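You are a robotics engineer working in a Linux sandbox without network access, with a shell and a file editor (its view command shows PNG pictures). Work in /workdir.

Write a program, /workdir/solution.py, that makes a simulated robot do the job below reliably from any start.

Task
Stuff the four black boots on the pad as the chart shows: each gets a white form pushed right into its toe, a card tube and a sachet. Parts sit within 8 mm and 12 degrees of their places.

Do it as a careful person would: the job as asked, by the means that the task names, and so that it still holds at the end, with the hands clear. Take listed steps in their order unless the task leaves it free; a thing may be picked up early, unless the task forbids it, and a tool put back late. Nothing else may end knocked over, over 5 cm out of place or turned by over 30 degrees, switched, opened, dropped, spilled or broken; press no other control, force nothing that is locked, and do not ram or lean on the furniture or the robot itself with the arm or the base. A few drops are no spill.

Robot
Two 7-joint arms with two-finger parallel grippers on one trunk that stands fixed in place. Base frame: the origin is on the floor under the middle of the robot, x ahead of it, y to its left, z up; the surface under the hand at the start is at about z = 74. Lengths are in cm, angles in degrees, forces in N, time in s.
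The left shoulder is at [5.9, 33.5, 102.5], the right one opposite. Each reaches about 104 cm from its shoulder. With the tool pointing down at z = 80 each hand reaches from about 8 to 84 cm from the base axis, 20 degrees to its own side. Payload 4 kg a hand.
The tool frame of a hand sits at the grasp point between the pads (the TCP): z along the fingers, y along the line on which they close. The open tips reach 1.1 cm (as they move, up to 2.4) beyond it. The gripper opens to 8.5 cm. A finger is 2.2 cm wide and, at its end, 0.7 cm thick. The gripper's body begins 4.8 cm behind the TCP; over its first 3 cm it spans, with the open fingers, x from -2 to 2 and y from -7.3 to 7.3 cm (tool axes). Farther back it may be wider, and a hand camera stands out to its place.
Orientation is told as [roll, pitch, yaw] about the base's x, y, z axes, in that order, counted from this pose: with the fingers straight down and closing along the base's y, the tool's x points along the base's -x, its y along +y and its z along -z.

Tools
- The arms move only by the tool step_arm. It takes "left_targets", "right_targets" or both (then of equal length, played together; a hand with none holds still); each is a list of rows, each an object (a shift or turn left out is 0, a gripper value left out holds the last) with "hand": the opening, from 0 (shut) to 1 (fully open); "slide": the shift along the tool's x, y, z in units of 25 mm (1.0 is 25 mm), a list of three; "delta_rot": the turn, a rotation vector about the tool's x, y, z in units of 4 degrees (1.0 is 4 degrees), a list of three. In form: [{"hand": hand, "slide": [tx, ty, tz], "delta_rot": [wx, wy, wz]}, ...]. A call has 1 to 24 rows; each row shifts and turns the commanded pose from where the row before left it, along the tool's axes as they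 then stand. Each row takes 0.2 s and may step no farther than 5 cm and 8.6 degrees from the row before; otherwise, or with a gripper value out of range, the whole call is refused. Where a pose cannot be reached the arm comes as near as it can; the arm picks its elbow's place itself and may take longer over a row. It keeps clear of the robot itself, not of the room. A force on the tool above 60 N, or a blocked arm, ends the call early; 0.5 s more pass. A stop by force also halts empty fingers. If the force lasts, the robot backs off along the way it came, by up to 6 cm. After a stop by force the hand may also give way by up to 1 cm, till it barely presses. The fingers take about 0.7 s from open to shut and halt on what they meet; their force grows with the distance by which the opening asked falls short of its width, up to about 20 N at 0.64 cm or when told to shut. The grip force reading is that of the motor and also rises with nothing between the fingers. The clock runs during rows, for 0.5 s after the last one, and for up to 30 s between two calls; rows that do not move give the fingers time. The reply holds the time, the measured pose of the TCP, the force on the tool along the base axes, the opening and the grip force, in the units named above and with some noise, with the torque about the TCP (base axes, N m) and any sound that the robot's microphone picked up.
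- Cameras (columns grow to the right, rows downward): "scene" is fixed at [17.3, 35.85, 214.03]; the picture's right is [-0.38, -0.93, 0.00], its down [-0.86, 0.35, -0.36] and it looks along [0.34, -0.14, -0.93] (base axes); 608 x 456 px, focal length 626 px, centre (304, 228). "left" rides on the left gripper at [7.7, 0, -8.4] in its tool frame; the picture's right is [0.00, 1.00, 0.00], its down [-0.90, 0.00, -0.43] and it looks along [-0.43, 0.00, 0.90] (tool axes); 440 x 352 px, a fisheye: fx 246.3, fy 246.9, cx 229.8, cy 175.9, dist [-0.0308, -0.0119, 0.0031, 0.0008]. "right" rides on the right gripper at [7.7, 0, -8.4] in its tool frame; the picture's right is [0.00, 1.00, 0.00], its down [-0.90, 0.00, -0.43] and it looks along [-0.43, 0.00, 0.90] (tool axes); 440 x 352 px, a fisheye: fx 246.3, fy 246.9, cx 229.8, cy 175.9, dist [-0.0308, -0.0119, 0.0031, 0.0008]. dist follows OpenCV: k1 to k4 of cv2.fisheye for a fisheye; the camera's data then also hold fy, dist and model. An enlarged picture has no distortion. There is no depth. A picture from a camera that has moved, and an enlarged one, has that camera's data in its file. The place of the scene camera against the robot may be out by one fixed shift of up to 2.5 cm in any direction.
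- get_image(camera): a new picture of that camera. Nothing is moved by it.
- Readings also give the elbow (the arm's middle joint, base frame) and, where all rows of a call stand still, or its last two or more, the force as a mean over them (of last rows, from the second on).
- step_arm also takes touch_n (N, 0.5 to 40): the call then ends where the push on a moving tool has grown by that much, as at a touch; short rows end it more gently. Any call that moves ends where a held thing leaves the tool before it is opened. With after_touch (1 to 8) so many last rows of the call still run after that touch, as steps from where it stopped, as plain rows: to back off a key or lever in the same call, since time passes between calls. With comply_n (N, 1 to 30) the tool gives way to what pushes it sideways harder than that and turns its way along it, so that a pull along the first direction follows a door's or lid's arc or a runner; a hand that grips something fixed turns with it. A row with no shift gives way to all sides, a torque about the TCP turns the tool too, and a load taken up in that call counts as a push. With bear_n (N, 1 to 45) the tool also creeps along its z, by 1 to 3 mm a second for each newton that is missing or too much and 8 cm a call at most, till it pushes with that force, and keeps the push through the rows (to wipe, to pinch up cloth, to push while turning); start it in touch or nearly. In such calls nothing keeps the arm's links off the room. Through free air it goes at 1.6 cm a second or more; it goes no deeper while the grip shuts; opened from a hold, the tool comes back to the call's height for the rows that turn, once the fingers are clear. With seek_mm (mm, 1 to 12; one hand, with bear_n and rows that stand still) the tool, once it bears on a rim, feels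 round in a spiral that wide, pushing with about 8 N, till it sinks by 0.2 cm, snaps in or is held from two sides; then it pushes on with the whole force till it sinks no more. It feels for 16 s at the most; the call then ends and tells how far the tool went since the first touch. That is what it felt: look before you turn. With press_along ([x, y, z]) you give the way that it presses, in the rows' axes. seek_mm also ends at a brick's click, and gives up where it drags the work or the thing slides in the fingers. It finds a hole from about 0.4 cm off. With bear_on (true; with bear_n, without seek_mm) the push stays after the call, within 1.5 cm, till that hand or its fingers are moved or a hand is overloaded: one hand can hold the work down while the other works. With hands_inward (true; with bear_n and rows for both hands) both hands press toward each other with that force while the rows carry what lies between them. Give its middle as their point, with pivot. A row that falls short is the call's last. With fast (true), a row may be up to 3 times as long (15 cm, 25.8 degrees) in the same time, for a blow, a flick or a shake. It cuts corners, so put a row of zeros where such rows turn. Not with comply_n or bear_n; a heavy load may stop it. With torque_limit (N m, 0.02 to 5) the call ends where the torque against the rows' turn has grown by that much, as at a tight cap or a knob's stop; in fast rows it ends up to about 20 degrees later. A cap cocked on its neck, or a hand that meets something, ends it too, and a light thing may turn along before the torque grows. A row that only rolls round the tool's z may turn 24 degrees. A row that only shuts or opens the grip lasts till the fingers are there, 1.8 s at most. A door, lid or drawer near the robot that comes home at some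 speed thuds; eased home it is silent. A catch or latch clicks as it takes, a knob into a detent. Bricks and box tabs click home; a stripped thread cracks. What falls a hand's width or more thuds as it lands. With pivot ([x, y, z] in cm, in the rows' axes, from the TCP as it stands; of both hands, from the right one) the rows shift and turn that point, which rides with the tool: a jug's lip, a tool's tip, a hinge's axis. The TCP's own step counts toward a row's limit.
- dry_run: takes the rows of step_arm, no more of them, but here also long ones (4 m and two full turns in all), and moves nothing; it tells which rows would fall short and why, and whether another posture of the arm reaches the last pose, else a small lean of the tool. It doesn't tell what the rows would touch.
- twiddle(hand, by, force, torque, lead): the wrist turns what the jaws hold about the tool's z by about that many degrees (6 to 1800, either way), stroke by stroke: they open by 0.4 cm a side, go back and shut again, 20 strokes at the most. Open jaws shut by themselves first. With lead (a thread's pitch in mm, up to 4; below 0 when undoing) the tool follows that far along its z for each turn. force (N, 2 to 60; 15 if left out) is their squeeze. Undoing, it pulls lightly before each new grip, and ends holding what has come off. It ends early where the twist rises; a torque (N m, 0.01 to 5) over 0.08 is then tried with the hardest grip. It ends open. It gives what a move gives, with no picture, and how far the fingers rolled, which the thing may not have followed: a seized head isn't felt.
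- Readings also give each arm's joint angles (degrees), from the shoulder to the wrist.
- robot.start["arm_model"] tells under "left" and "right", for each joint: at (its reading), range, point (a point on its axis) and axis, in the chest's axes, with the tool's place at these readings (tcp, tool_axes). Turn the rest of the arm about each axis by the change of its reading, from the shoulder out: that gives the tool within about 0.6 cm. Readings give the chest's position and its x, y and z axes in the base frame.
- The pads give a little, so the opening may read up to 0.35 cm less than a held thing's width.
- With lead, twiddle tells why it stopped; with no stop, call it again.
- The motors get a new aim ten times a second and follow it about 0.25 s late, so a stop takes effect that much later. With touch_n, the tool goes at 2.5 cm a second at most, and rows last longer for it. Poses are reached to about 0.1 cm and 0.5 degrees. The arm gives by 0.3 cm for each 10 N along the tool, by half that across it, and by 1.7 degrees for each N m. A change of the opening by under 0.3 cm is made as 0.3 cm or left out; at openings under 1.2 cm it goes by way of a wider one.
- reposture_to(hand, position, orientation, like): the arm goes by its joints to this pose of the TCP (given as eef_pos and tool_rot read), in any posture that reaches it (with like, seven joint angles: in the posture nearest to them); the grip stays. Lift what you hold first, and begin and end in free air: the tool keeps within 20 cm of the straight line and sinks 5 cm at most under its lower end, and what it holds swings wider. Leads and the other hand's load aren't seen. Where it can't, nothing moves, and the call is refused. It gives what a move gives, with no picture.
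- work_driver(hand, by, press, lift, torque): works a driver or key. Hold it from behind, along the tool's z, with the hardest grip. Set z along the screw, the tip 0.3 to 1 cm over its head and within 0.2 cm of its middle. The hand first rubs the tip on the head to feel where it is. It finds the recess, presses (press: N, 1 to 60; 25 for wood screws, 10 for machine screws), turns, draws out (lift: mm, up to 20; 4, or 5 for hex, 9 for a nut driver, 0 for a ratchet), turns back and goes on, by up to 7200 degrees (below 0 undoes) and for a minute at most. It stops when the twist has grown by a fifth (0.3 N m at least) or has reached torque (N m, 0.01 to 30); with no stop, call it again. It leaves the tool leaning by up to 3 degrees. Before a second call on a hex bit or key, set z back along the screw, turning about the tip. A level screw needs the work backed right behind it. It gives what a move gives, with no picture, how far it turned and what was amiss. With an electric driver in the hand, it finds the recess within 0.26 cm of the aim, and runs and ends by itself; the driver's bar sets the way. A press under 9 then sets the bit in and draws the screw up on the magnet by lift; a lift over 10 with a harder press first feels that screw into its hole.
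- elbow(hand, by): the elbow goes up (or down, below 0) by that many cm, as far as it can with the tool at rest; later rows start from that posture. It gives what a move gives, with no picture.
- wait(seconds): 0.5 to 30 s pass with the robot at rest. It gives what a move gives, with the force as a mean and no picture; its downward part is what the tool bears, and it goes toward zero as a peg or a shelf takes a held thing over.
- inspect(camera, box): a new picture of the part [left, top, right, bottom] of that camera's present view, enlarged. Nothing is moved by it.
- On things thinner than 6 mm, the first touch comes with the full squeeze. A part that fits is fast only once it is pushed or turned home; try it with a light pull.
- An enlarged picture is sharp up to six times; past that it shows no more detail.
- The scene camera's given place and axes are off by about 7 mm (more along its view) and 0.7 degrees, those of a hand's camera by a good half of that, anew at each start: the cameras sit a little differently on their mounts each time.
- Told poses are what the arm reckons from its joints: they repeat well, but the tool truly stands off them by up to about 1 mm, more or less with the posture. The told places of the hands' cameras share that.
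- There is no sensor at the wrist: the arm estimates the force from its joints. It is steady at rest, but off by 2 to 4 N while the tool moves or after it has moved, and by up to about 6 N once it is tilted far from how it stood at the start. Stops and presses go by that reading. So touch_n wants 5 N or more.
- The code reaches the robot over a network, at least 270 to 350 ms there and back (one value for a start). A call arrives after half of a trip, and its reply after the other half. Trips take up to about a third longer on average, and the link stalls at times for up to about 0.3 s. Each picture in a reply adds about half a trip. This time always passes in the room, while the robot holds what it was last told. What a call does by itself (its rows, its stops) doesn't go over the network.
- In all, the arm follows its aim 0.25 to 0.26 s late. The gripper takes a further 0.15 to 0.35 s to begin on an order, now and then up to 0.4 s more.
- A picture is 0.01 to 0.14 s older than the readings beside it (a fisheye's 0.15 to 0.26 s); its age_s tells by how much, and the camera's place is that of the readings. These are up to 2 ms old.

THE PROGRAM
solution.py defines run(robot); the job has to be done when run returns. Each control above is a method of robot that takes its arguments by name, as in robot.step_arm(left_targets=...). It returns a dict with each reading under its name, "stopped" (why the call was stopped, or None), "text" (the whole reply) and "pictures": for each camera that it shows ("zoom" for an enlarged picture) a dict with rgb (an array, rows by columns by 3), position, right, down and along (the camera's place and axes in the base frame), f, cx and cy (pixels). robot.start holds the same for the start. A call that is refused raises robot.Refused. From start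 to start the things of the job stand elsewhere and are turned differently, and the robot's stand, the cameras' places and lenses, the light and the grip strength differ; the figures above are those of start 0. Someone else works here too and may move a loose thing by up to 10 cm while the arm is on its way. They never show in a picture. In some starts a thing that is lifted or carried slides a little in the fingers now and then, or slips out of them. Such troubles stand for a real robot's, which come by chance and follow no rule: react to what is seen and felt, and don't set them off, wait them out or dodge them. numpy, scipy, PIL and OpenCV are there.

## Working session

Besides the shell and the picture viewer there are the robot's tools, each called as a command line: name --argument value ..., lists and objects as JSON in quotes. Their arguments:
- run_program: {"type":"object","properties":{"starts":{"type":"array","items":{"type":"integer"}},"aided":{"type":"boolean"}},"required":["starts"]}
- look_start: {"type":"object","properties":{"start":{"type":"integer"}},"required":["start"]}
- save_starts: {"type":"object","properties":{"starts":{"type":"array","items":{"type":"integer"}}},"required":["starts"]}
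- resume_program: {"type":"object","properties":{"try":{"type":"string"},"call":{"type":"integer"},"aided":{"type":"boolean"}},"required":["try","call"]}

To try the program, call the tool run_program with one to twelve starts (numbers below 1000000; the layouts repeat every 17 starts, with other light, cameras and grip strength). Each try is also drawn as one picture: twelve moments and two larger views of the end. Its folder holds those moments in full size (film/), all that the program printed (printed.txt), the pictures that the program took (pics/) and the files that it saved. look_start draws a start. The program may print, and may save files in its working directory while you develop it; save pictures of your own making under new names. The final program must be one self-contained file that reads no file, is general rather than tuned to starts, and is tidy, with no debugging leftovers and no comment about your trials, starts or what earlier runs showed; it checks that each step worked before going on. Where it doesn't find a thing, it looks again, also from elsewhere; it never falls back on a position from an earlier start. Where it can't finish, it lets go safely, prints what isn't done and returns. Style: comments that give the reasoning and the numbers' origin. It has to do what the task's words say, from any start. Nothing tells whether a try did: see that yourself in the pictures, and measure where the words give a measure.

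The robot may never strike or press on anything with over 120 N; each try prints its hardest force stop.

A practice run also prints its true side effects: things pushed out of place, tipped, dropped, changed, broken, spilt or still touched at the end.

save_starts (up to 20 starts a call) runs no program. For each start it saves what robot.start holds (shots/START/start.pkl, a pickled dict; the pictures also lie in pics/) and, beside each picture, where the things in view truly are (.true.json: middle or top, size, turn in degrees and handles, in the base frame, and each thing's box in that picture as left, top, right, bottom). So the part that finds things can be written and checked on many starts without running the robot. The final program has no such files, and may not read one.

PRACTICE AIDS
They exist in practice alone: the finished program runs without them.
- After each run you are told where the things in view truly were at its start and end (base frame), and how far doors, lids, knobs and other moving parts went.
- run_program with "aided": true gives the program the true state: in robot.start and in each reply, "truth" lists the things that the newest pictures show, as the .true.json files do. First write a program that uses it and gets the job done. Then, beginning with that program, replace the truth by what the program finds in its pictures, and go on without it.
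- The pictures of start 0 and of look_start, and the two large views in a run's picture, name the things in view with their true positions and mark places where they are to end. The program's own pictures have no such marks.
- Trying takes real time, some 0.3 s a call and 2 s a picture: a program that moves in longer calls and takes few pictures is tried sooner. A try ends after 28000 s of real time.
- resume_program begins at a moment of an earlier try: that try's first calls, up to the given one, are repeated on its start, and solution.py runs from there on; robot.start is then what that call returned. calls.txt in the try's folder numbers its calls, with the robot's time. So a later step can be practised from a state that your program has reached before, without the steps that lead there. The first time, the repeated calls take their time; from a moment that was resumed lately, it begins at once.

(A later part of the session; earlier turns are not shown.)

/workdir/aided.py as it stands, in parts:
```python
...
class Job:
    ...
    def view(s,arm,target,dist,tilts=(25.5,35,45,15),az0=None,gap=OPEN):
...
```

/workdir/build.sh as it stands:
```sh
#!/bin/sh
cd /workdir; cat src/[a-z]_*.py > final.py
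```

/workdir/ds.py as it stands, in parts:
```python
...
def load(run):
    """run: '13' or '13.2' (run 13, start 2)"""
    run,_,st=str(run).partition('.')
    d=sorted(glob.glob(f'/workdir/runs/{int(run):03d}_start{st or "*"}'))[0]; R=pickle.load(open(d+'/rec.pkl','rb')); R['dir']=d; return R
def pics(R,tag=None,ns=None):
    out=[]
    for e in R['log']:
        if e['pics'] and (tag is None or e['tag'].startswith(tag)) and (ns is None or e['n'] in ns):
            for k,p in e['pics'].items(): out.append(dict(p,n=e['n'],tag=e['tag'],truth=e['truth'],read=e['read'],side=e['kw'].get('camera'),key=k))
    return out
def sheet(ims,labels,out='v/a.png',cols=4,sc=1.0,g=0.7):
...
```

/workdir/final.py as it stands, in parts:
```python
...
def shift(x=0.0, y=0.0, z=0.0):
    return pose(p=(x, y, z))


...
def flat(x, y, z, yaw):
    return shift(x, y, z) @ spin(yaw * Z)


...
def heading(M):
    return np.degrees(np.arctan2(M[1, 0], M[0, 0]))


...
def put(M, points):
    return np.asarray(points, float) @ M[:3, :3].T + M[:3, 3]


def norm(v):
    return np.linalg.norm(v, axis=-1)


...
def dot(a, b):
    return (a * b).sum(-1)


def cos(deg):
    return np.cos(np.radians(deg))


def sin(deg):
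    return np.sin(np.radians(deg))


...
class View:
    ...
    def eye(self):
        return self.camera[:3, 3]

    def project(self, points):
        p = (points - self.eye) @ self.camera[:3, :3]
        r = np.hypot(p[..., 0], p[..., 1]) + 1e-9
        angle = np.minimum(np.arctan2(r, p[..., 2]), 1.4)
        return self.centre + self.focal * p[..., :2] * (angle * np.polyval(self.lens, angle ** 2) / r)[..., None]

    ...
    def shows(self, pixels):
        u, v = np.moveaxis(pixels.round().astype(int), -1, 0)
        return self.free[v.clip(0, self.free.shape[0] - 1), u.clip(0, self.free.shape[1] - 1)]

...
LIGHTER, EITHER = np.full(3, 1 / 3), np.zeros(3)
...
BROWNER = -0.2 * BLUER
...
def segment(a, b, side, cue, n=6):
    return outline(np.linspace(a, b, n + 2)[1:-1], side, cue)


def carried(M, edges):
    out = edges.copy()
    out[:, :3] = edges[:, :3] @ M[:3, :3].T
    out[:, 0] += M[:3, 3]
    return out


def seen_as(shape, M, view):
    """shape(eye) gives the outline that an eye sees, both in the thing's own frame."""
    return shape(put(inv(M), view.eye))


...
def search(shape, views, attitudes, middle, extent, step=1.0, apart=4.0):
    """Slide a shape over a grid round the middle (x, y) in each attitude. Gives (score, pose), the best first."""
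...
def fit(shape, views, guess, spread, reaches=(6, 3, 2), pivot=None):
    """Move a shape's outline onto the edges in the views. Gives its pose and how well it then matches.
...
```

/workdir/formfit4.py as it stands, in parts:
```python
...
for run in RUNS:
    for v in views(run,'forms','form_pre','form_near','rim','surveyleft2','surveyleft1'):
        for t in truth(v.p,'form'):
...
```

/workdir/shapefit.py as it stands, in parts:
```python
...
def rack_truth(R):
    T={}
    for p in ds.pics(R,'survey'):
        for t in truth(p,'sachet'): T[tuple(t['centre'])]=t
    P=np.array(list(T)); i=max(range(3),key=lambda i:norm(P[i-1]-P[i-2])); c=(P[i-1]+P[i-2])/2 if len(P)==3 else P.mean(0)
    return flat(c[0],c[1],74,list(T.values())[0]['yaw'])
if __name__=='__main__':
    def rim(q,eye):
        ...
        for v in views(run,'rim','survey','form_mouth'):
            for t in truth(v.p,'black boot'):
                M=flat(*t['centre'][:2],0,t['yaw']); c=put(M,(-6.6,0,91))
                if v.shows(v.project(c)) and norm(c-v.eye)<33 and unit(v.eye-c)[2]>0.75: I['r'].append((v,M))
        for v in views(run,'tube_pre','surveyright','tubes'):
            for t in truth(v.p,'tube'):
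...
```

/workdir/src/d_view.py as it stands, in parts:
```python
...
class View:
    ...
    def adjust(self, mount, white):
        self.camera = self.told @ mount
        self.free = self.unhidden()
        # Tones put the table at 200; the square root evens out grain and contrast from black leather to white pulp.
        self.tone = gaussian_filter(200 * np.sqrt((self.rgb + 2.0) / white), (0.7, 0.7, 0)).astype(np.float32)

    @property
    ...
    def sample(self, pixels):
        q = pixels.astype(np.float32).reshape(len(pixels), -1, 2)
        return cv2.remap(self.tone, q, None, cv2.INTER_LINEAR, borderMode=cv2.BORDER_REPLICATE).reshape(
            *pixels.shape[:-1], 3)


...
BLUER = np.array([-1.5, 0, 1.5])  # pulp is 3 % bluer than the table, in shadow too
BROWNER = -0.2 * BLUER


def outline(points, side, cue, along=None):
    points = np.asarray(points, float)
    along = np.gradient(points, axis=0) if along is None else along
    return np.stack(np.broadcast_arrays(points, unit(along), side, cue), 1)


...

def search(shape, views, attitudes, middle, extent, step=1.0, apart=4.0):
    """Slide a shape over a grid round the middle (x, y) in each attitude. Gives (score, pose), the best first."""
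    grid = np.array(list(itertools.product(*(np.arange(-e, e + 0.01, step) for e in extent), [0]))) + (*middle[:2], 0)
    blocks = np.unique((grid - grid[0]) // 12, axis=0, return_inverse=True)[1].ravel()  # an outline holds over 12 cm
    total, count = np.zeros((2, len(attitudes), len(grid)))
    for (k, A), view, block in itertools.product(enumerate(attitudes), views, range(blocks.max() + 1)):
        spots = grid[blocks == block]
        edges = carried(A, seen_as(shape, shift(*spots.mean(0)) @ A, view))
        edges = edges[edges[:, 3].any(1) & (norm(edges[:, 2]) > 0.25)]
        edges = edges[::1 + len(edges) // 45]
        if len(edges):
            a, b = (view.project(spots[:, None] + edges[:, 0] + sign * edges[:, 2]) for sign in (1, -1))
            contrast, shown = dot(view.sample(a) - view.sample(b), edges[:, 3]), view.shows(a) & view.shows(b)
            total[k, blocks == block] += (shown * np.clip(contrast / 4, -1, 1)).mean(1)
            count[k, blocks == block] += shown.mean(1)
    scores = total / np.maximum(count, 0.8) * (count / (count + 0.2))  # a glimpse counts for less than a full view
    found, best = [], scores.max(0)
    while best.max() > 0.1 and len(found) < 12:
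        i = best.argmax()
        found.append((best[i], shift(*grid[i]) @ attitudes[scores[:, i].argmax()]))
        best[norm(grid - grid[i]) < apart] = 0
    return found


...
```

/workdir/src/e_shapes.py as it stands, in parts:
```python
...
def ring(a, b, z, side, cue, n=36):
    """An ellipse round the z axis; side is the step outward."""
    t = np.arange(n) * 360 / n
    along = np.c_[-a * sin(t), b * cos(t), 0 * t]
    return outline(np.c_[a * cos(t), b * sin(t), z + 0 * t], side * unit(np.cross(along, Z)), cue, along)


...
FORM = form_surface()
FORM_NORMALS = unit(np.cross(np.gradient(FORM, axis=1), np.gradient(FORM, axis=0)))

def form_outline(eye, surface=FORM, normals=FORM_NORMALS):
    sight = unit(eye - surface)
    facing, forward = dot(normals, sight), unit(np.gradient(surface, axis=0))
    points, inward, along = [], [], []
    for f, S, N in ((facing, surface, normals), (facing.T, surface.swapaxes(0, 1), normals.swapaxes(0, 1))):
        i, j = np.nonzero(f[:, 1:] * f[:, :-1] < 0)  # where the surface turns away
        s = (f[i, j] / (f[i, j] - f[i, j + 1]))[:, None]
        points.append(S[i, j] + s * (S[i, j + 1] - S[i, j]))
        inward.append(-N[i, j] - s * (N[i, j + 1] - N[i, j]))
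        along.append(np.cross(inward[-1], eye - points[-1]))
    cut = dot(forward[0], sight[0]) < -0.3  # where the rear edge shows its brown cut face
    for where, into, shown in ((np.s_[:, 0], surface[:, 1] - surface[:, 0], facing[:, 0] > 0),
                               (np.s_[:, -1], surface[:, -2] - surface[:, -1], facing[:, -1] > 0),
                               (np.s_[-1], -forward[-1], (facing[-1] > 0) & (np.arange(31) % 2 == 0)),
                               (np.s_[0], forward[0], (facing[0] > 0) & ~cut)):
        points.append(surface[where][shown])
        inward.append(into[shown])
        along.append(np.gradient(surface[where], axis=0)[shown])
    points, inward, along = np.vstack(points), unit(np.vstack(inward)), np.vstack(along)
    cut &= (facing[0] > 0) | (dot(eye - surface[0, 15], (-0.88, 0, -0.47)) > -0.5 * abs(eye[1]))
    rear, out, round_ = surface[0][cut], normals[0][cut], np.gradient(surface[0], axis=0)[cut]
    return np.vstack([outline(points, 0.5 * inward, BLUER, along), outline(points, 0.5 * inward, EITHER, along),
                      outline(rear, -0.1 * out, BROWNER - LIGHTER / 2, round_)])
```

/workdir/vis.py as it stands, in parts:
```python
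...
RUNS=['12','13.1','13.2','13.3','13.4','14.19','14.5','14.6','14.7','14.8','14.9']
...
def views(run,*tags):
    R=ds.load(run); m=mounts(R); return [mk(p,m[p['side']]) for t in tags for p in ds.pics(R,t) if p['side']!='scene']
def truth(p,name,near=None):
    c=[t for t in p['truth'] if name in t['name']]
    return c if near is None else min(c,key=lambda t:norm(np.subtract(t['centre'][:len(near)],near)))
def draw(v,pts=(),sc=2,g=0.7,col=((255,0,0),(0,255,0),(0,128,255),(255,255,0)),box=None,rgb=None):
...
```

View /workdir/v/a.png

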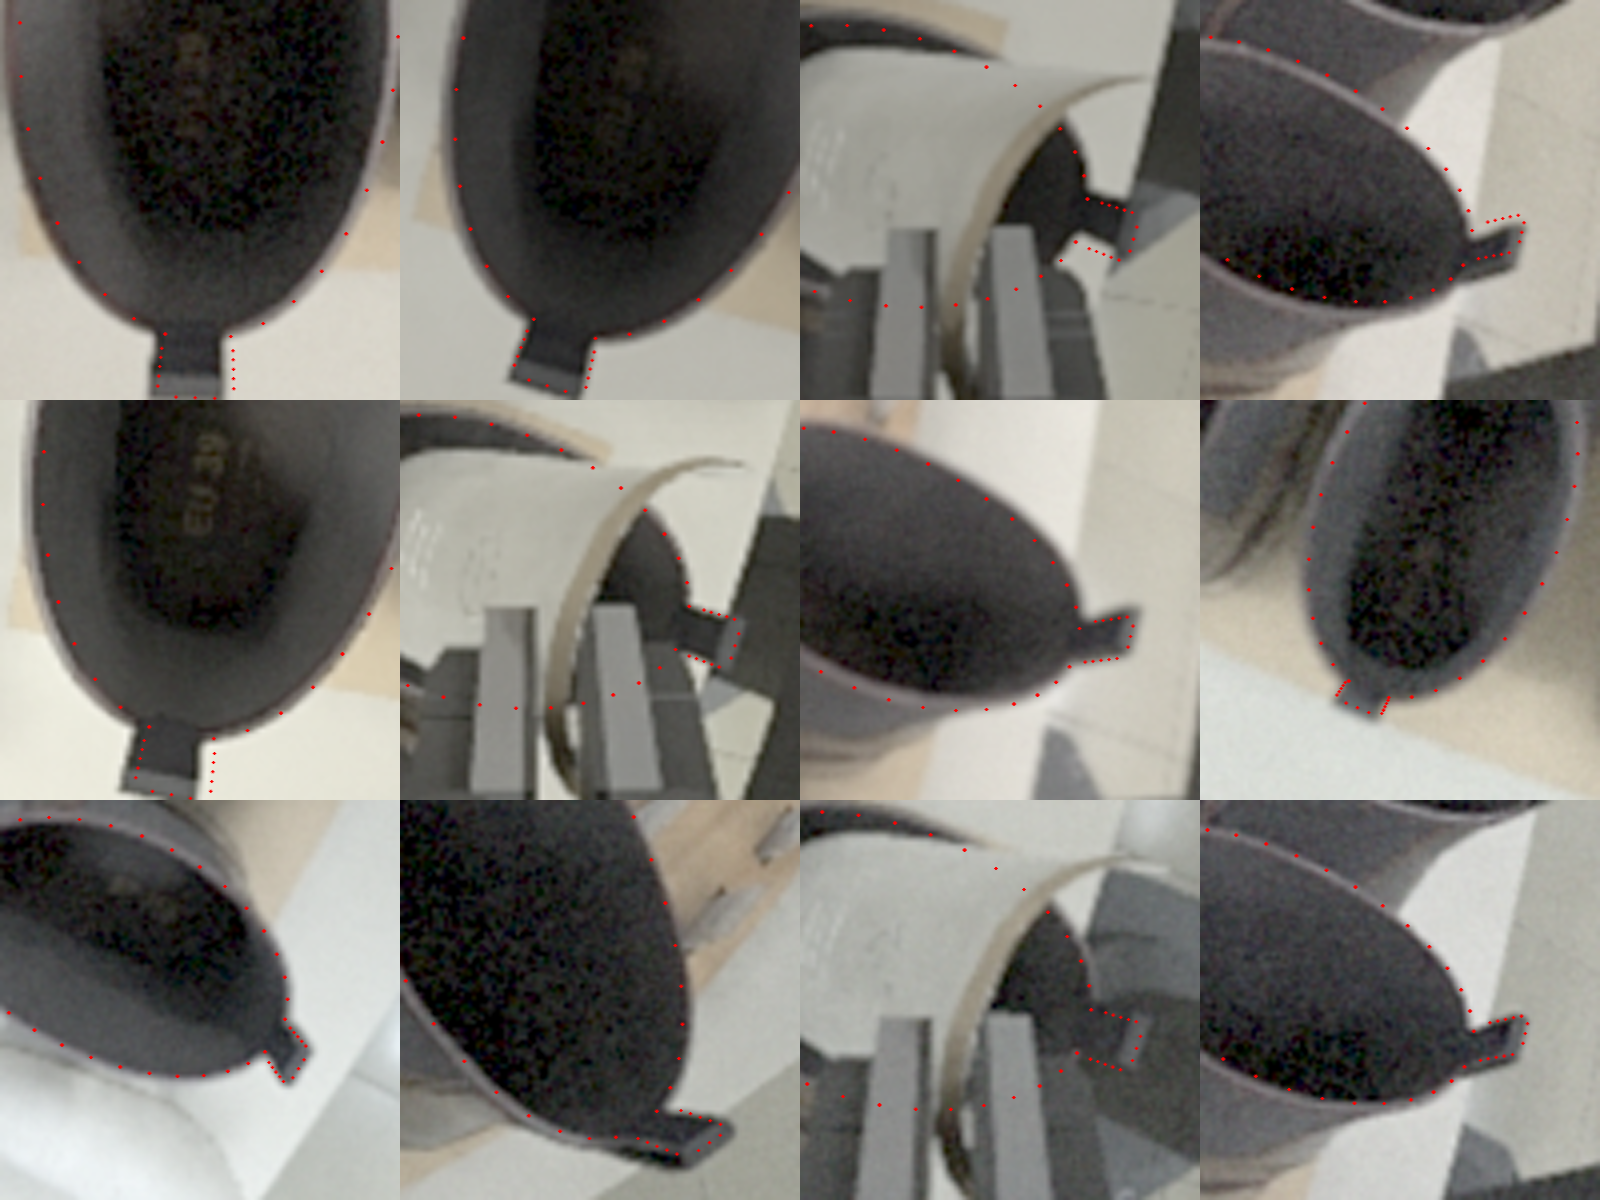

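```bash
cd /workdir && python - <<'E'
s=open('src/e_shapes.py').read()
s=s.replace("def form_outline(eye, surface=FORM, normals=FORM_NORMALS):\n    sight","def form_outline(eye):\n    surface, normals = FORM, FORM_NORMALS\n    sight")
s+='''


def boot_mouth():
    """A boot's frame lies under the middle of its length, at floor level, x toward the toe."""
    rim = ring(6.05, 3.7, 91.02, 0.6, LIGHTER, 48)
    c = rim[:, 0, 0] / 6.05
    rim[:, 0] += np.c_[-6.79 + 0 * c, 0 * c, 0.74 * c ** 2 + 0.35 * c]  # the rim rises toward both ends
    tab = [segment((-12.67, 0.67 * k, 92), (-13.13, 0.67 * k, 93.9), 0.3 * k * Y, LIGHTER, 4) for k in (-1, 1)]
    return np.vstack([rim[c > -0.99], *tab, segment((-13.13, -0.67, 93.9), (-13.13, 0.67, 93.9), 0.2 * (Z - X), LIGHTER, 3)])


MOUTH = boot_mouth()


def boot_outline(eye):
    return MOUTH


TUBE_OUT, TUBE_IN, TUBE_LONG = 2.76, 2.485, 16.0


def tube_outline(eye, hidden=0.0):
    """A tube's frame lies in its lower end. What is within the hidden length from there is left out."""
    edges = []
    for z, facing in ((0, eye[2] < 0), (TUBE_LONG, eye[2] > TUBE_LONG)):
        if z >= hidden:
            outer = ring(TUBE_OUT, TUBE_OUT, z, -0.4, BROWNER, 28)
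            near = dot(eye[:2] - outer[:, 0, :2], outer[:, 0, :2]) > 0
            if facing:
                outer[near, 2:] = outer[near, 2:] * ((0.25,), (0,)) + ((0, 0, 0), LIGHTER)  # the cut end against the wall
                edges += [outer, ring(TUBE_IN, TUBE_IN, z, 0.1, LIGHTER, 28)]
            else:
                outer[:, 2] = 0.4 * np.sign(TUBE_LONG / 2 - z) * Z
                edges.append(outer[near])
    away = norm(eye[:2])
    if away > TUBE_OUT + 1:
        for k in (-1, 1):
            a = np.degrees(np.arctan2(eye[1], eye[0]) + k * np.arccos(TUBE_OUT / away))
            out = np.array([cos(a), sin(a), 0])
            edges.append(segment(TUBE_OUT * out + hidden * Z, TUBE_OUT * out + TUBE_LONG * Z, -0.6 * out, BROWNER,
                                 int(0.7 * (TUBE_LONG - hidden)) + 2))
    return np.vstack(edges + [np.zeros((0, 4, 3))])


SLOTS = [(x, y) for x in (-3.58, 3.58) for y in (-2.46, 2.46)]


def rack_outline(eye):
    """The rack's frame lies on the table, x along its slots."""
    a, b, top = 6.95, 4.47, 2.16
    edges = []
    for x, y in SLOTS:
        mirror = np.diag([np.sign(x), np.sign(y), 1, 1])
        end, flank = np.where(put(mirror, eye)[:2] > (a, b), 0, top)  # of a side that shows, the foot is the outline
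        quarter = [segment((a, 0, end), (a, b, end), -0.6 * X, BROWNER, 4), segment((0, b, flank), (a, b, flank), -0.6 * Y, BROWNER, 6)]
        edges += [carried(mirror, e) for e in quarter]
        for k in (-1, 1):
            edges += [segment((x - 2.13, y + 0.5 * k, top), (x + 2.13, y + 0.5 * k, top), 0.1 * k * Y, LIGHTER, 4),
                      segment((x + 2.13 * k, y - 0.5, top), (x + 2.13 * k, y + 0.5, top), 0.1 * k * X, LIGHTER, 2)]
    return np.vstack(edges)
'''
open('src/e_shapes.py','w').write(s)
E
./build.sh; cat > t1.py <<'E'
from shapefit import *
import time,sys
def alltruth(R,name):
    T={}
    for p in ds.pics(R,'survey')+ds.pics(R,'tubes')+ds.pics(R,'forms'):
        for t in truth(p,name): T[tuple(t['centre'])]=t
    return list(T.values())
def report(tag,shape,V,found,T,off,spread,n,reaches=(6,3,2)):
    out=[]
    for sc,M in found[:n]:
        W=[v for v in V if v.shows(v.project(put(M,off)))]
        F,m=fit(shape,W,M,spread,reaches); c=put(F,off)
        t=min(T,key=lambda t:norm(c[:2]-t['centre'][:2])); 
        out.append(f"{sc:.2f}/{m:.2f} d{norm(put(M,off)[:2]-t['centre'][:2]):.1f}>{norm(c[:2]-t['centre'][:2]):.2f} y{(heading(F)-t['yaw']+90)%180-90:.0f}")
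    print(tag,' | '.join(out))
if __name__=='__main__':
  for run in RUNS:
    R=ds.load(run); VL=views(run,'surveyleft','forms'); VR=views(run,'surveyright','tubes'); t0=time.time()
    if 'b' in sys.argv[1]:
        f=search(boot_outline,VL+VR,[flat(0,0,0,a) for a in (-15,0,15)],(57,20),(25,42),0.7)
        T=[dict(t,centre=put(flat(*t['centre'][:2],0,t['yaw']),(-6.8,0,91))) for t in alltruth(R,'black boot')]
        report(f'{run} boots {time.time()-t0:.0f}s',boot_outline,VL+VR,f,T,(-6.8,0,91),(1,1,0,0,0,10),6)
    if 't' in sys.argv[1]:
        f=search(tube_outline,VR,[shift(z=74)],(65,-15),(40,40),0.8)
        report(f'{run} tubes {time.time()-t0:.0f}s',tube_outline,VR,f,alltruth(R,'tube'),(0,0,8),(1,1,0,0,0,0),6)
    if 'r' in sys.argv[1]:
        f=search(rack_outline,VR,[flat(0,0,74,a) for a in range(0,180,10)],(48,-15),(25,28),0.8); K=rack_truth(R)
        report(f'{run} rack {time.time()-t0:.0f}s',rack_outline,VR,f,[dict(centre=K[:3,3],yaw=heading(K))],(0,0,2),(1,1,0,0,0,10),3)
    if 'f' in sys.argv[1]:
        f=search(form_outline,VL,[flat(0,0,74,a) for a in range(-45,46,15)],(57,58),(32,25),1.0,5)
        report(f'{run} forms {time.time()-t0:.0f}s',form_outline,VL,f,alltruth(R,'form'),(0,0,4.9),(1.5,1.5,0,0,0,10),6)
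E
(python t1.py t > v/t.txt 2>&1; python t1.py b > v/b.txt 2>&1) & python t1.py f > v/f.txt 2>&1;  python t1.py r > v/r.txt 2>&1; wait; cat v/[tbfr].txt
```

```text
12 boots 3s 0.84/0.72 d0.7>0.22 y-0 | 0.78/0.65 d1.0>0.24 y-1 | 0.71/0.59 d0.0>0.05 y-1 | 0.71/0.62 d0.7>0.07 y-1 | 0.56/0.27 d19.8>19.77 y13 | 0.55/0.34 d1.8>1.71 y-18
13.1 boots 3s 0.94/0.84 d0.4>0.13 y-0 | 0.89/0.79 d0.8>0.18 y1 | 0.87/0.83 d0.6>0.18 y0 | 0.86/0.85 d0.7>0.12 y0 | 0.54/0.31 d3.1>2.80 y19 | 0.53/0.23 d9.6>9.58 y19
13.2 boots 4s 0.96/0.78 d0.8>0.31 y-0 | 0.86/0.82 d0.5>0.25 y-1 | 0.83/0.70 d0.8>0.28 y1 | 0.82/0.81 d0.4>0.22 y-0 | 0.63/0.32 d18.4>18.18 y3 | 0.55/0.20 d15.6>15.52 y5
13.3 boots 3s 0.90/0.82 d0.7>0.15 y-0 | 0.85/0.76 d0.4>0.26 y-0 | 0.81/0.71 d0.7>0.24 y2 | 0.79/0.76 d0.4>0.17 y-0 | 0.68/0.23 d14.3>13.99 y-1 | 0.60/0.32 d2.9>2.73 y-16
13.4 boots 3s 0.92/0.82 d0.5>0.11 y2 | 0.90/0.84 d0.7>0.27 y-0 | 0.80/0.82 d0.2>0.13 y-0 | 0.76/0.79 d0.8>0.26 y1 | 0.54/0.25 d18.2>18.55 y-3 | 0.50/0.25 d3.4>3.15 y-16
14.19 boots 4s 0.95/0.76 d0.7>0.13 y1 | 0.88/0.73 d1.2>0.41 y-0 | 0.86/0.80 d0.4>0.36 y1 | 0.79/0.69 d0.7>0.31 y-1 | 0.58/0.27 d18.1>18.02 y-4 | 0.57/0.25 d15.4>14.94 y6
14.5 boots 4s 0.90/0.75 d0.9>0.31 y0 | 0.86/0.67 d0.7>0.27 y0 | 0.81/0.62 d0.5>0.16 y-1 | 0.79/0.66 d0.3>0.21 y-0 | 0.52/0.39 d22.3>22.69 y2 | 0.51/0.22 d15.8>15.79 y-12
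14.6 boots 4s 0.90/0.78 d0.9>0.39 y-0 | 0.88/0.83 d0.4>0.31 y1 | 0.81/0.80 d0.1>0.15 y1 | 0.73/0.66 d0.5>0.16 y3 | 0.59/0.20 d17.5>17.67 y19 | 0.54/0.21 d20.1>20.07 y-2
14.7 boots 4s 0.84/0.76 d0.8>0.13 y0 | 0.84/0.68 d0.7>0.13 y0 | 0.74/0.71 d0.1>0.15 y1 | 0.72/0.66 d0.2>0.22 y4 | 0.62/0.22 d22.4>22.68 y13 | 0.55/0.40 d24.3>23.86 y-16
14.8 boots 4s 0.92/0.79 d0.6>0.19 y-0 | 0.79/0.73 d0.6>0.15 y0 | 0.79/0.78 d0.6>0.07 y0 | 0.74/0.69 d0.8>0.16 y1 | 0.53/0.38 d22.1>22.06 y-15 | 0.51/0.30 d2.6>2.63 y15
14.9 boots 4s 0.85/0.71 d0.8>0.14 y-1 | 0.81/0.71 d0.5>0.13 y-0 | 0.79/0.70 d0.1>0.26 y-1 | 0.73/0.67 d0.9>0.23 y-0 | 0.57/0.57 d0.4>0.06 y-5 | 0.53/0.29 d2.4>2.63 y-21
12 forms 3s 0.70/0.65 d0.4>0.07 y0 | 0.66/0.75 d0.3>0.04 y-1 | 0.63/0.60 d0.4>0.18 y1 | 0.58/0.40 d18.9>19.35 y43 | 0.58/0.52 d0.1>0.16 y-1 | 0.56/0.44 d19.8>19.76 y58
13.1 forms 4s 0.77/0.64 d0.5>0.07 y-1 | 0.74/0.65 d0.2>0.05 y0 | 0.63/0.64 d0.2>0.33 y-1 | 0.52/0.35 d12.9>13.08 y-17 | 0.43/0.29 d26.4>26.33 y-22 | 0.42/0.28 d22.8>22.67 y-32
13.2 forms 4s 0.72/0.60 d0.4>0.30 y-0 | 0.59/0.54 d0.6>0.49 y-0 | 0.55/0.34 d22.3>21.67 y25 | 0.44/0.27 d12.5>12.26 y-40 | 0.44/0.23 d23.4>23.62 y7 | 0.44/0.51 d1.0>0.53 y1
13.3 forms 4s 0.68/0.57 d0.4>0.22 y-0 | 0.64/0.61 d0.2>0.17 y1 | 0.54/0.37 d18.7>18.85 y33 | 0.49/0.29 d15.9>15.74 y-6 | 0.41/0.33 d18.8>18.82 y13 | 0.39/0.31 d15.3>15.65 y13
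13.4 forms 4s 0.72/0.68 d0.6>0.27 y1 | 0.59/0.61 d0.4>0.25 y0 | 0.47/0.27 d11.2>11.33 y-3 | 0.47/0.34 d2.2>1.76 y-17 | 0.41/0.34 d31.1>32.11 y6 | 0.39/0.29 d2.8>2.93 y34
14.19 forms 3s 0.73/0.55 d0.4>0.21 y-0 | 0.59/0.50 d0.6>0.35 y-0 | 0.55/0.34 d22.3>22.40 y35 | 0.48/0.26 d23.4>24.20 y-2 | 0.45/0.33 d13.6>14.02 y-12 | 0.42/0.27 d21.0>20.31 y22
14.5 forms 4s 0.63/0.45 d0.5>0.36 y0 | 0.58/0.32 d18.9>19.13 y29 | 0.57/0.43 d26.4>26.79 y-4 | 0.54/0.48 d0.7>0.36 y-0 | 0.46/0.29 d19.9>19.80 y-4 | 0.45/0.30 d18.3>18.12 y13
14.6 forms 4s 0.63/0.55 d0.2>0.12 y0 | 0.62/0.49 d0.3>0.23 y-0 | 0.55/0.35 d21.3>20.63 y20 | 0.47/0.48 d0.4>0.32 y-0 | 0.46/0.26 d19.3>19.17 y34 | 0.43/0.29 d16.1>16.17 y27
14.7 forms 4s 0.65/0.61 d0.4>0.08 y0 | 0.60/0.62 d1.0>0.11 y0 | 0.60/0.38 d22.5>22.54 y39 | 0.49/0.37 d22.3>22.16 y22 | 0.49/0.36 d13.5>13.31 y2 | 0.47/0.29 d18.4>18.55 y16
14.8 forms 4s 0.64/0.56 d0.4>0.17 y0 | 0.55/0.35 d13.4>13.38 y-17 | 0.55/0.49 d0.3>0.24 y0 | 0.52/0.54 d0.7>0.45 y0 | 0.46/0.32 d12.4>12.22 y9 | 0.38/0.20 d9.8>9.90 y59
14.9 forms 4s 0.76/0.60 d0.5>0.19 y0 | 0.61/0.62 d0.4>0.04 y-0 | 0.54/0.56 d0.1>0.31 y0 | 0.41/0.32 d16.6>16.57 y14 | 0.39/0.32 d16.7>16.09 y36 | 0.38/0.27 d12.7>12.85 y6
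12 rack 12s 0.97/0.71 d0.4>0.16 y-0 | 0.53/0.26 d19.3>19.18 y-0 | 0.52/0.21 d18.0>18.09 y89
13.1 rack 12s 0.95/0.81 d0.4>0.17 y-0 | 0.51/0.44 d4.4>3.72 y0 | 0.50/0.32 d5.2>5.31 y0
13.2 rack 16s 0.96/0.72 d0.3>0.18 y0 | 0.55/0.23 d24.1>23.69 y-5 | 0.48/0.32 d6.3>7.33 y1
13.3 rack 15s 0.95/0.68 d0.6>0.03 y1 | 0.52/0.23 d27.7>27.90 y13 | 0.50/0.21 d16.6>16.92 y-77
13.4 rack 13s 0.91/0.80 d0.3>0.23 y-0 | 0.54/0.37 d5.4>5.41 y0 | 0.51/0.28 d3.9>3.62 y89
14.19 rack 11s 0.97/0.70 d0.3>0.17 y0 | 0.52/0.24 d23.6>23.49 y-5 | 0.50/0.22 d16.2>16.40 y87
14.5 rack 16s 0.94/0.53 d0.4>0.06 y0 | 0.57/0.20 d21.8>21.31 y-2 | 0.54/0.36 d4.5>3.59 y-0
14.6 rack 15s 0.94/0.75 d0.6>0.21 y-1 | 0.51/0.30 d5.1>5.35 y-1 | 0.51/0.22 d16.4>16.19 y-78
14.7 rack 16s 0.87/0.63 d0.6>0.22 y1 | 0.54/0.26 d18.1>17.88 y77 | 0.50/0.22 d27.9>27.59 y-14
14.8 rack 16s 0.82/0.64 d0.7>0.24 y0 | 0.51/0.28 d20.8>20.72 y85 | 0.51/0.23 d3.8>3.33 y-90
14.9 rack 17s 0.97/0.63 d0.3>0.25 y-0 | 0.48/0.22 d27.3>26.96 y-28 | 0.48/0.20 d4.1>3.57 y89
12 tubes 1s 0.90/0.92 d0.2>0.17 y85 | 0.87/0.84 d0.5>0.17 y39 | 0.80/0.81 d0.6>0.15 y69 | 0.61/0.82 d0.7>0.17 y-77 | 0.33/0.89 d5.0>0.21 y85 | 0.31/0.12 d4.0>4.15 y39
13.1 tubes 1s 0.86/0.83 d0.5>0.17 y46 | 0.81/0.80 d0.6>0.12 y54 | 0.75/0.81 d0.4>0.09 y68 | 0.56/0.82 d0.1>0.10 y-63 | 0.32/0.14 d36.4>37.19 y46 | 0.31/0.13 d18.3>18.32 y46
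13.2 tubes 1s 0.80/0.82 d0.4>0.15 y19 | 0.80/0.82 d0.3>0.15 y-52 | 0.72/0.81 d0.5>0.17 y-51 | 0.66/0.79 d0.1>0.22 y65 | 0.30/0.13 d16.4>16.55 y65 | 0.30/0.18 d11.5>11.46 y-51
13.3 tubes 1s 0.82/0.73 d0.1>0.18 y89 | 0.82/0.74 d0.4>0.06 y14 | 0.79/0.74 d0.2>0.12 y73 | 0.72/0.77 d0.4>0.11 y-69 | 0.32/0.13 d13.3>13.38 y-69 | 0.31/0.18 d10.8>10.59 y-69
13.4 tubes 1s 0.81/0.84 d0.4>0.17 y43 | 0.79/0.80 d0.1>0.17 y-77 | 0.73/0.84 d0.4>0.23 y-41 | 0.53/0.83 d0.7>0.20 y74 | 0.33/0.16 d17.0>16.78 y-41 | 0.28/0.13 d29.0>29.09 y-41
14.19 tubes 1s 0.79/0.79 d0.4>0.23 y19 | 0.79/0.80 d0.5>0.22 y-52 | 0.63/0.78 d0.8>0.19 y-51 | 0.61/0.75 d0.1>0.19 y65 | 0.29/0.13 d16.4>16.62 y65 | 0.28/0.15 d11.5>11.56 y-51
14.5 tubes 1s 0.86/0.70 d0.4>0.06 y-17 | 0.82/0.71 d0.2>0.06 y-76 | 0.79/0.73 d0.5>0.06 y4 | 0.74/0.69 d0.5>0.04 y-13 | 0.37/0.17 d21.4>21.56 y-13 | 0.34/0.15 d12.8>12.79 y-76
14.6 tubes 1s 0.84/0.72 d0.4>0.19 y-19 | 0.81/0.72 d0.2>0.22 y71 | 0.68/0.79 d0.1>0.21 y28 | 0.62/0.73 d0.3>0.20 y-41 | 0.31/0.21 d13.7>13.96 y28 | 0.28/0.12 d18.8>18.87 y-41
14.7 tubes 1s 0.83/0.82 d0.6>0.20 y-86 | 0.74/0.73 d0.2>0.21 y-22 | 0.72/0.72 d0.2>0.19 y-82 | 0.68/0.75 d0.5>0.21 y-17 | 0.32/0.12 d27.1>27.15 y-17 | 0.31/0.14 d33.9>34.20 y-17
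14.8 tubes 1s 0.88/0.73 d0.4>0.09 y-47 | 0.84/0.73 d0.1>0.22 y81 | 0.81/0.71 d0.4>0.13 y69 | 0.78/0.72 d0.3>0.14 y-17 | 0.33/0.14 d4.0>3.37 y-47 | 0.32/0.17 d18.6>18.26 y81
14.9 tubes 1s 0.81/0.73 d0.2>0.09 y2 | 0.81/0.78 d0.5>0.14 y81 | 0.81/0.76 d0.2>0.16 y50 | 0.77/0.75 d0.1>0.13 y79 | 0.40/0.19 d19.5>19.36 y81 | 0.32/0.10 d31.8>32.07 y81
```

```bash
cd /workdir && cat > t2.py <<'E'
from vis import *
ims=[];L=[]
for run in ['13.2','13.4','14.5','14.7']:
    V=views(run,'forms','surveyleft1','surveyleft2')
    for v in V:
        t=gaussian_filter(v.tone,(1.0,1.0,0)); b=(t[...,2]-t[...,0])/t.mean(-1)*200; g=(t[...,2]-t[...,1])/t.mean(-1)*200
        im=np.clip(128+b*20,0,255).astype(np.uint8); im=np.dstack([im]*3); im[t.mean(-1)<140]=(60,0,0); ims.append(im); L.append(run+v.p['tag'])
ds.sheet(ims,L,g=1,sc=0.9)
E
python t2.py
```

```text
(no output)
```

View /workdir/v/a.png

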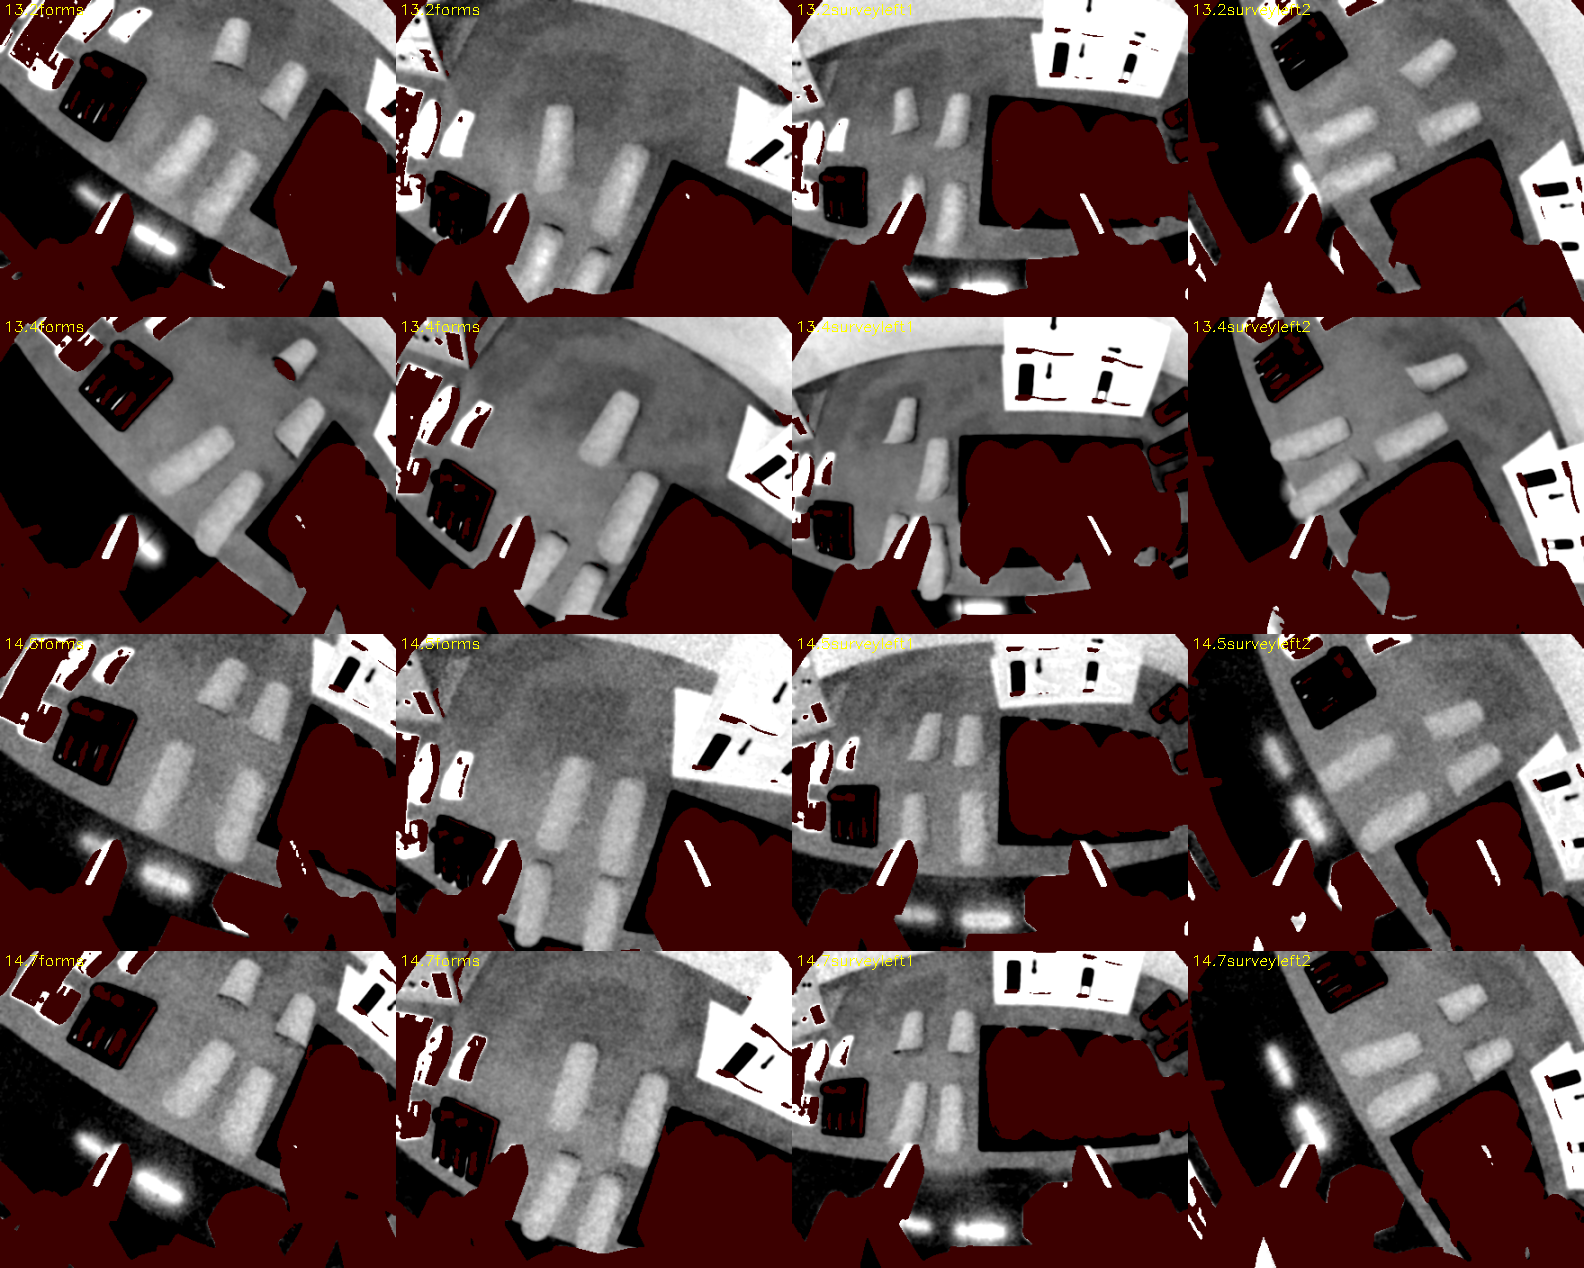

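```bash
cd /workdir && python - <<'E'
s=open('src/d_view.py').read()
s=s.replace("""        self.tone = gaussian_filter(200 * np.sqrt((self.rgb + 2.0) / white), (0.7, 0.7, 0)).astype(np.float32)
""","""        tone = 200 * np.sqrt((self.rgb + 2.0) / white)
        grey = tone.mean(-1, keepdims=True)
        self.tone = np.float32(gaussian_filter(grey, (0.7, 0.7, 0)) + gaussian_filter(tone - grey, (1.1, 1.1, 0)))
""")
s=s.replace("step=1.0, apart=4.0):","step=1.0, apart=4.0, colour=None):")
s=s.replace("""            a, b = (view.project(spots[:, None] + edges[:, 0] + sign * edges[:, 2]) for sign in (1, -1))
            contrast, shown = dot(view.sample(a) - view.sample(b), edges[:, 3]), view.shows(a) & view.shows(b)
            total[k, blocks == block] += (shown * np.clip(contrast / 4, -1, 1)).mean(1)
""","""            a, b = (view.project(spots[:, None] + edges[:, 0] + sign * edges[:, 2]) for sign in (1, -1))
            shown, a, b = view.shows(a) & view.shows(b), view.sample(a), view.sample(b)
            contrast = colour(a) - colour(b) if colour else np.clip(dot(a - b, edges[:, 3]) / 4, -1, 1)
            total[k, blocks == block] += (shown * contrast).mean(1)
""")
s=s.replace('''BROWNER = -0.2 * BLUER
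''','''BROWNER = -0.2 * BLUER


def pulp_colour(tone):
    """From 0 to 1. Blue less red is about 0 on the table, 3 on a form and over 6.5 on the chart."""
    blue = tone[..., 2] - tone[..., 0]
    return np.interp(blue, (0.4, 2.2, 5, 7), (0, 1, 1, 0)) * np.interp(tone[..., 1], (120, 150), (0, 1))
''')
open('src/d_view.py','w').write(s)
s=open('src/e_shapes.py').read()
s=s.replace("outline(points, 0.5 * inward, BLUER, along)","outline(points, 0.8 * inward, BLUER, along)")
open('src/e_shapes.py','w').write(s)
s=open('t1.py').read()
s=s.replace("(32,25),1.0,5)","(32,25),1.0,5,pulp_colour)")
open('t1.py','w').write(s)
E
./build.sh; python t1.py f
```

```text
12 forms 3s 0.77/0.64 d0.4>0.07 y0 | 0.63/0.72 d0.3>0.05 y-1 | 0.60/0.57 d0.6>0.28 y0 | 0.47/0.47 d1.1>0.42 y-2 | 0.38/0.17 d6.9>6.84 y40 | 0.32/0.32 d4.9>4.38 y50
13.1 forms 4s 0.60/0.61 d0.5>0.08 y-1 | 0.47/0.62 d0.9>0.06 y0 | 0.41/0.60 d1.2>0.35 y-1 | 0.31/0.28 d1.8>1.18 y-2 | 0.25/0.21 d5.5>4.74 y-3 | 0.25/0.28 d6.0>4.93 y-12
13.2 forms 4s 0.49/0.57 d0.4>0.30 y-0 | 0.46/0.51 d0.6>0.49 y0 | 0.39/0.47 d1.0>0.54 y1 | 0.33/0.36 d1.6>1.13 y-1 | 0.25/0.18 d5.5>4.78 y6 | 0.25/0.16 d5.4>5.28 y23
13.3 forms 4s 0.30/0.30 d19.6>19.78 y13 | 0.30/0.55 d1.1>0.24 y-0 | 0.29/0.31 d15.3>15.65 y13 | 0.28/0.21 d12.4>12.66 y3 | 0.19/0.20 d4.0>3.46 y-4 | 0.18/0.24 d22.1>22.15 y23
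13.4 forms 4s 0.54/0.64 d0.6>0.28 y1 | 0.48/0.58 d1.0>0.25 y0 | 0.38/0.55 d0.8>0.33 y-0 | 0.27/0.41 d1.6>0.12 y-1 | 0.26/0.25 d4.9>4.89 y60 | 0.25/0.14 d5.5>5.46 y43
14.19 forms 4s 0.56/0.52 d0.4>0.23 y-0 | 0.55/0.48 d0.6>0.36 y-0 | 0.35/0.44 d1.0>0.37 y-0 | 0.31/0.29 d1.6>1.57 y-0 | 0.25/0.13 d5.3>5.55 y24 | 0.25/0.13 d5.5>5.13 y6
14.5 forms 4s 0.55/0.46 d0.7>0.37 y-0 | 0.53/0.43 d0.5>0.36 y0 | 0.34/0.44 d0.2>0.49 y-0 | 0.33/0.35 d0.9>0.37 y-1 | 0.32/0.32 d24.3>24.20 y17 | 0.29/0.14 d5.6>5.43 y-1
14.6 forms 3s 0.48/0.52 d0.8>0.13 y0 | 0.43/0.47 d1.7>0.28 y-0 | 0.36/0.40 d1.4>0.28 y0 | 0.35/0.45 d1.2>0.32 y-0 | 0.25/0.17 d16.0>15.98 y13 | 0.24/0.26 d3.4>3.66 y44
14.7 forms 4s 0.64/0.60 d0.2>0.11 y1 | 0.59/0.58 d0.9>0.08 y0 | 0.49/0.43 d0.8>0.20 y-0 | 0.47/0.50 d0.5>0.23 y-1 | 0.31/0.33 d4.4>4.29 y52 | 0.29/0.26 d5.1>4.40 y-50
14.8 forms 3s 0.48/0.46 d0.3>0.26 y-0 | 0.47/0.54 d0.6>0.17 y0 | 0.38/0.50 d0.7>0.45 y0 | 0.29/0.39 d0.7>0.13 y-0 | 0.23/0.22 d4.5>4.86 y59 | 0.22/0.21 d6.5>6.04 y-14
14.9 forms 4s 0.64/0.57 d0.5>0.19 y0 | 0.61/0.60 d0.4>0.04 y-0 | 0.45/0.52 d1.1>0.46 y-0 | 0.30/0.37 d0.7>0.17 y-0 | 0.28/0.25 d5.4>3.88 y-2 | 0.27/0.16 d5.4>4.96 y17
```

```bash
cd /workdir && cat > t2.py <<'E'
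from vis import *
ims=[];L=[]
for run in ['13.3','13.2','14.5']:
    V=views(run,'forms','surveyleft1','surveyleft3')
    for v in V:
        im=np.dstack([(255*pulp_colour(v.tone)).astype(np.uint8)]*3)
        P=[]
        for t in truth(v.p,'form'):
            M=flat(*t['centre'][:2],74,t['yaw']); P.append(put(M,seen_as(form_outline,M,v)[:,0]))
        ims.append(draw(v,[np.vstack(P)] if P else [],1,1,rgb=im)); L.append(run+v.p['tag'])
ds.sheet(ims,L,g=1,sc=1)
E
python t2.py
```

```text
(no output)
```

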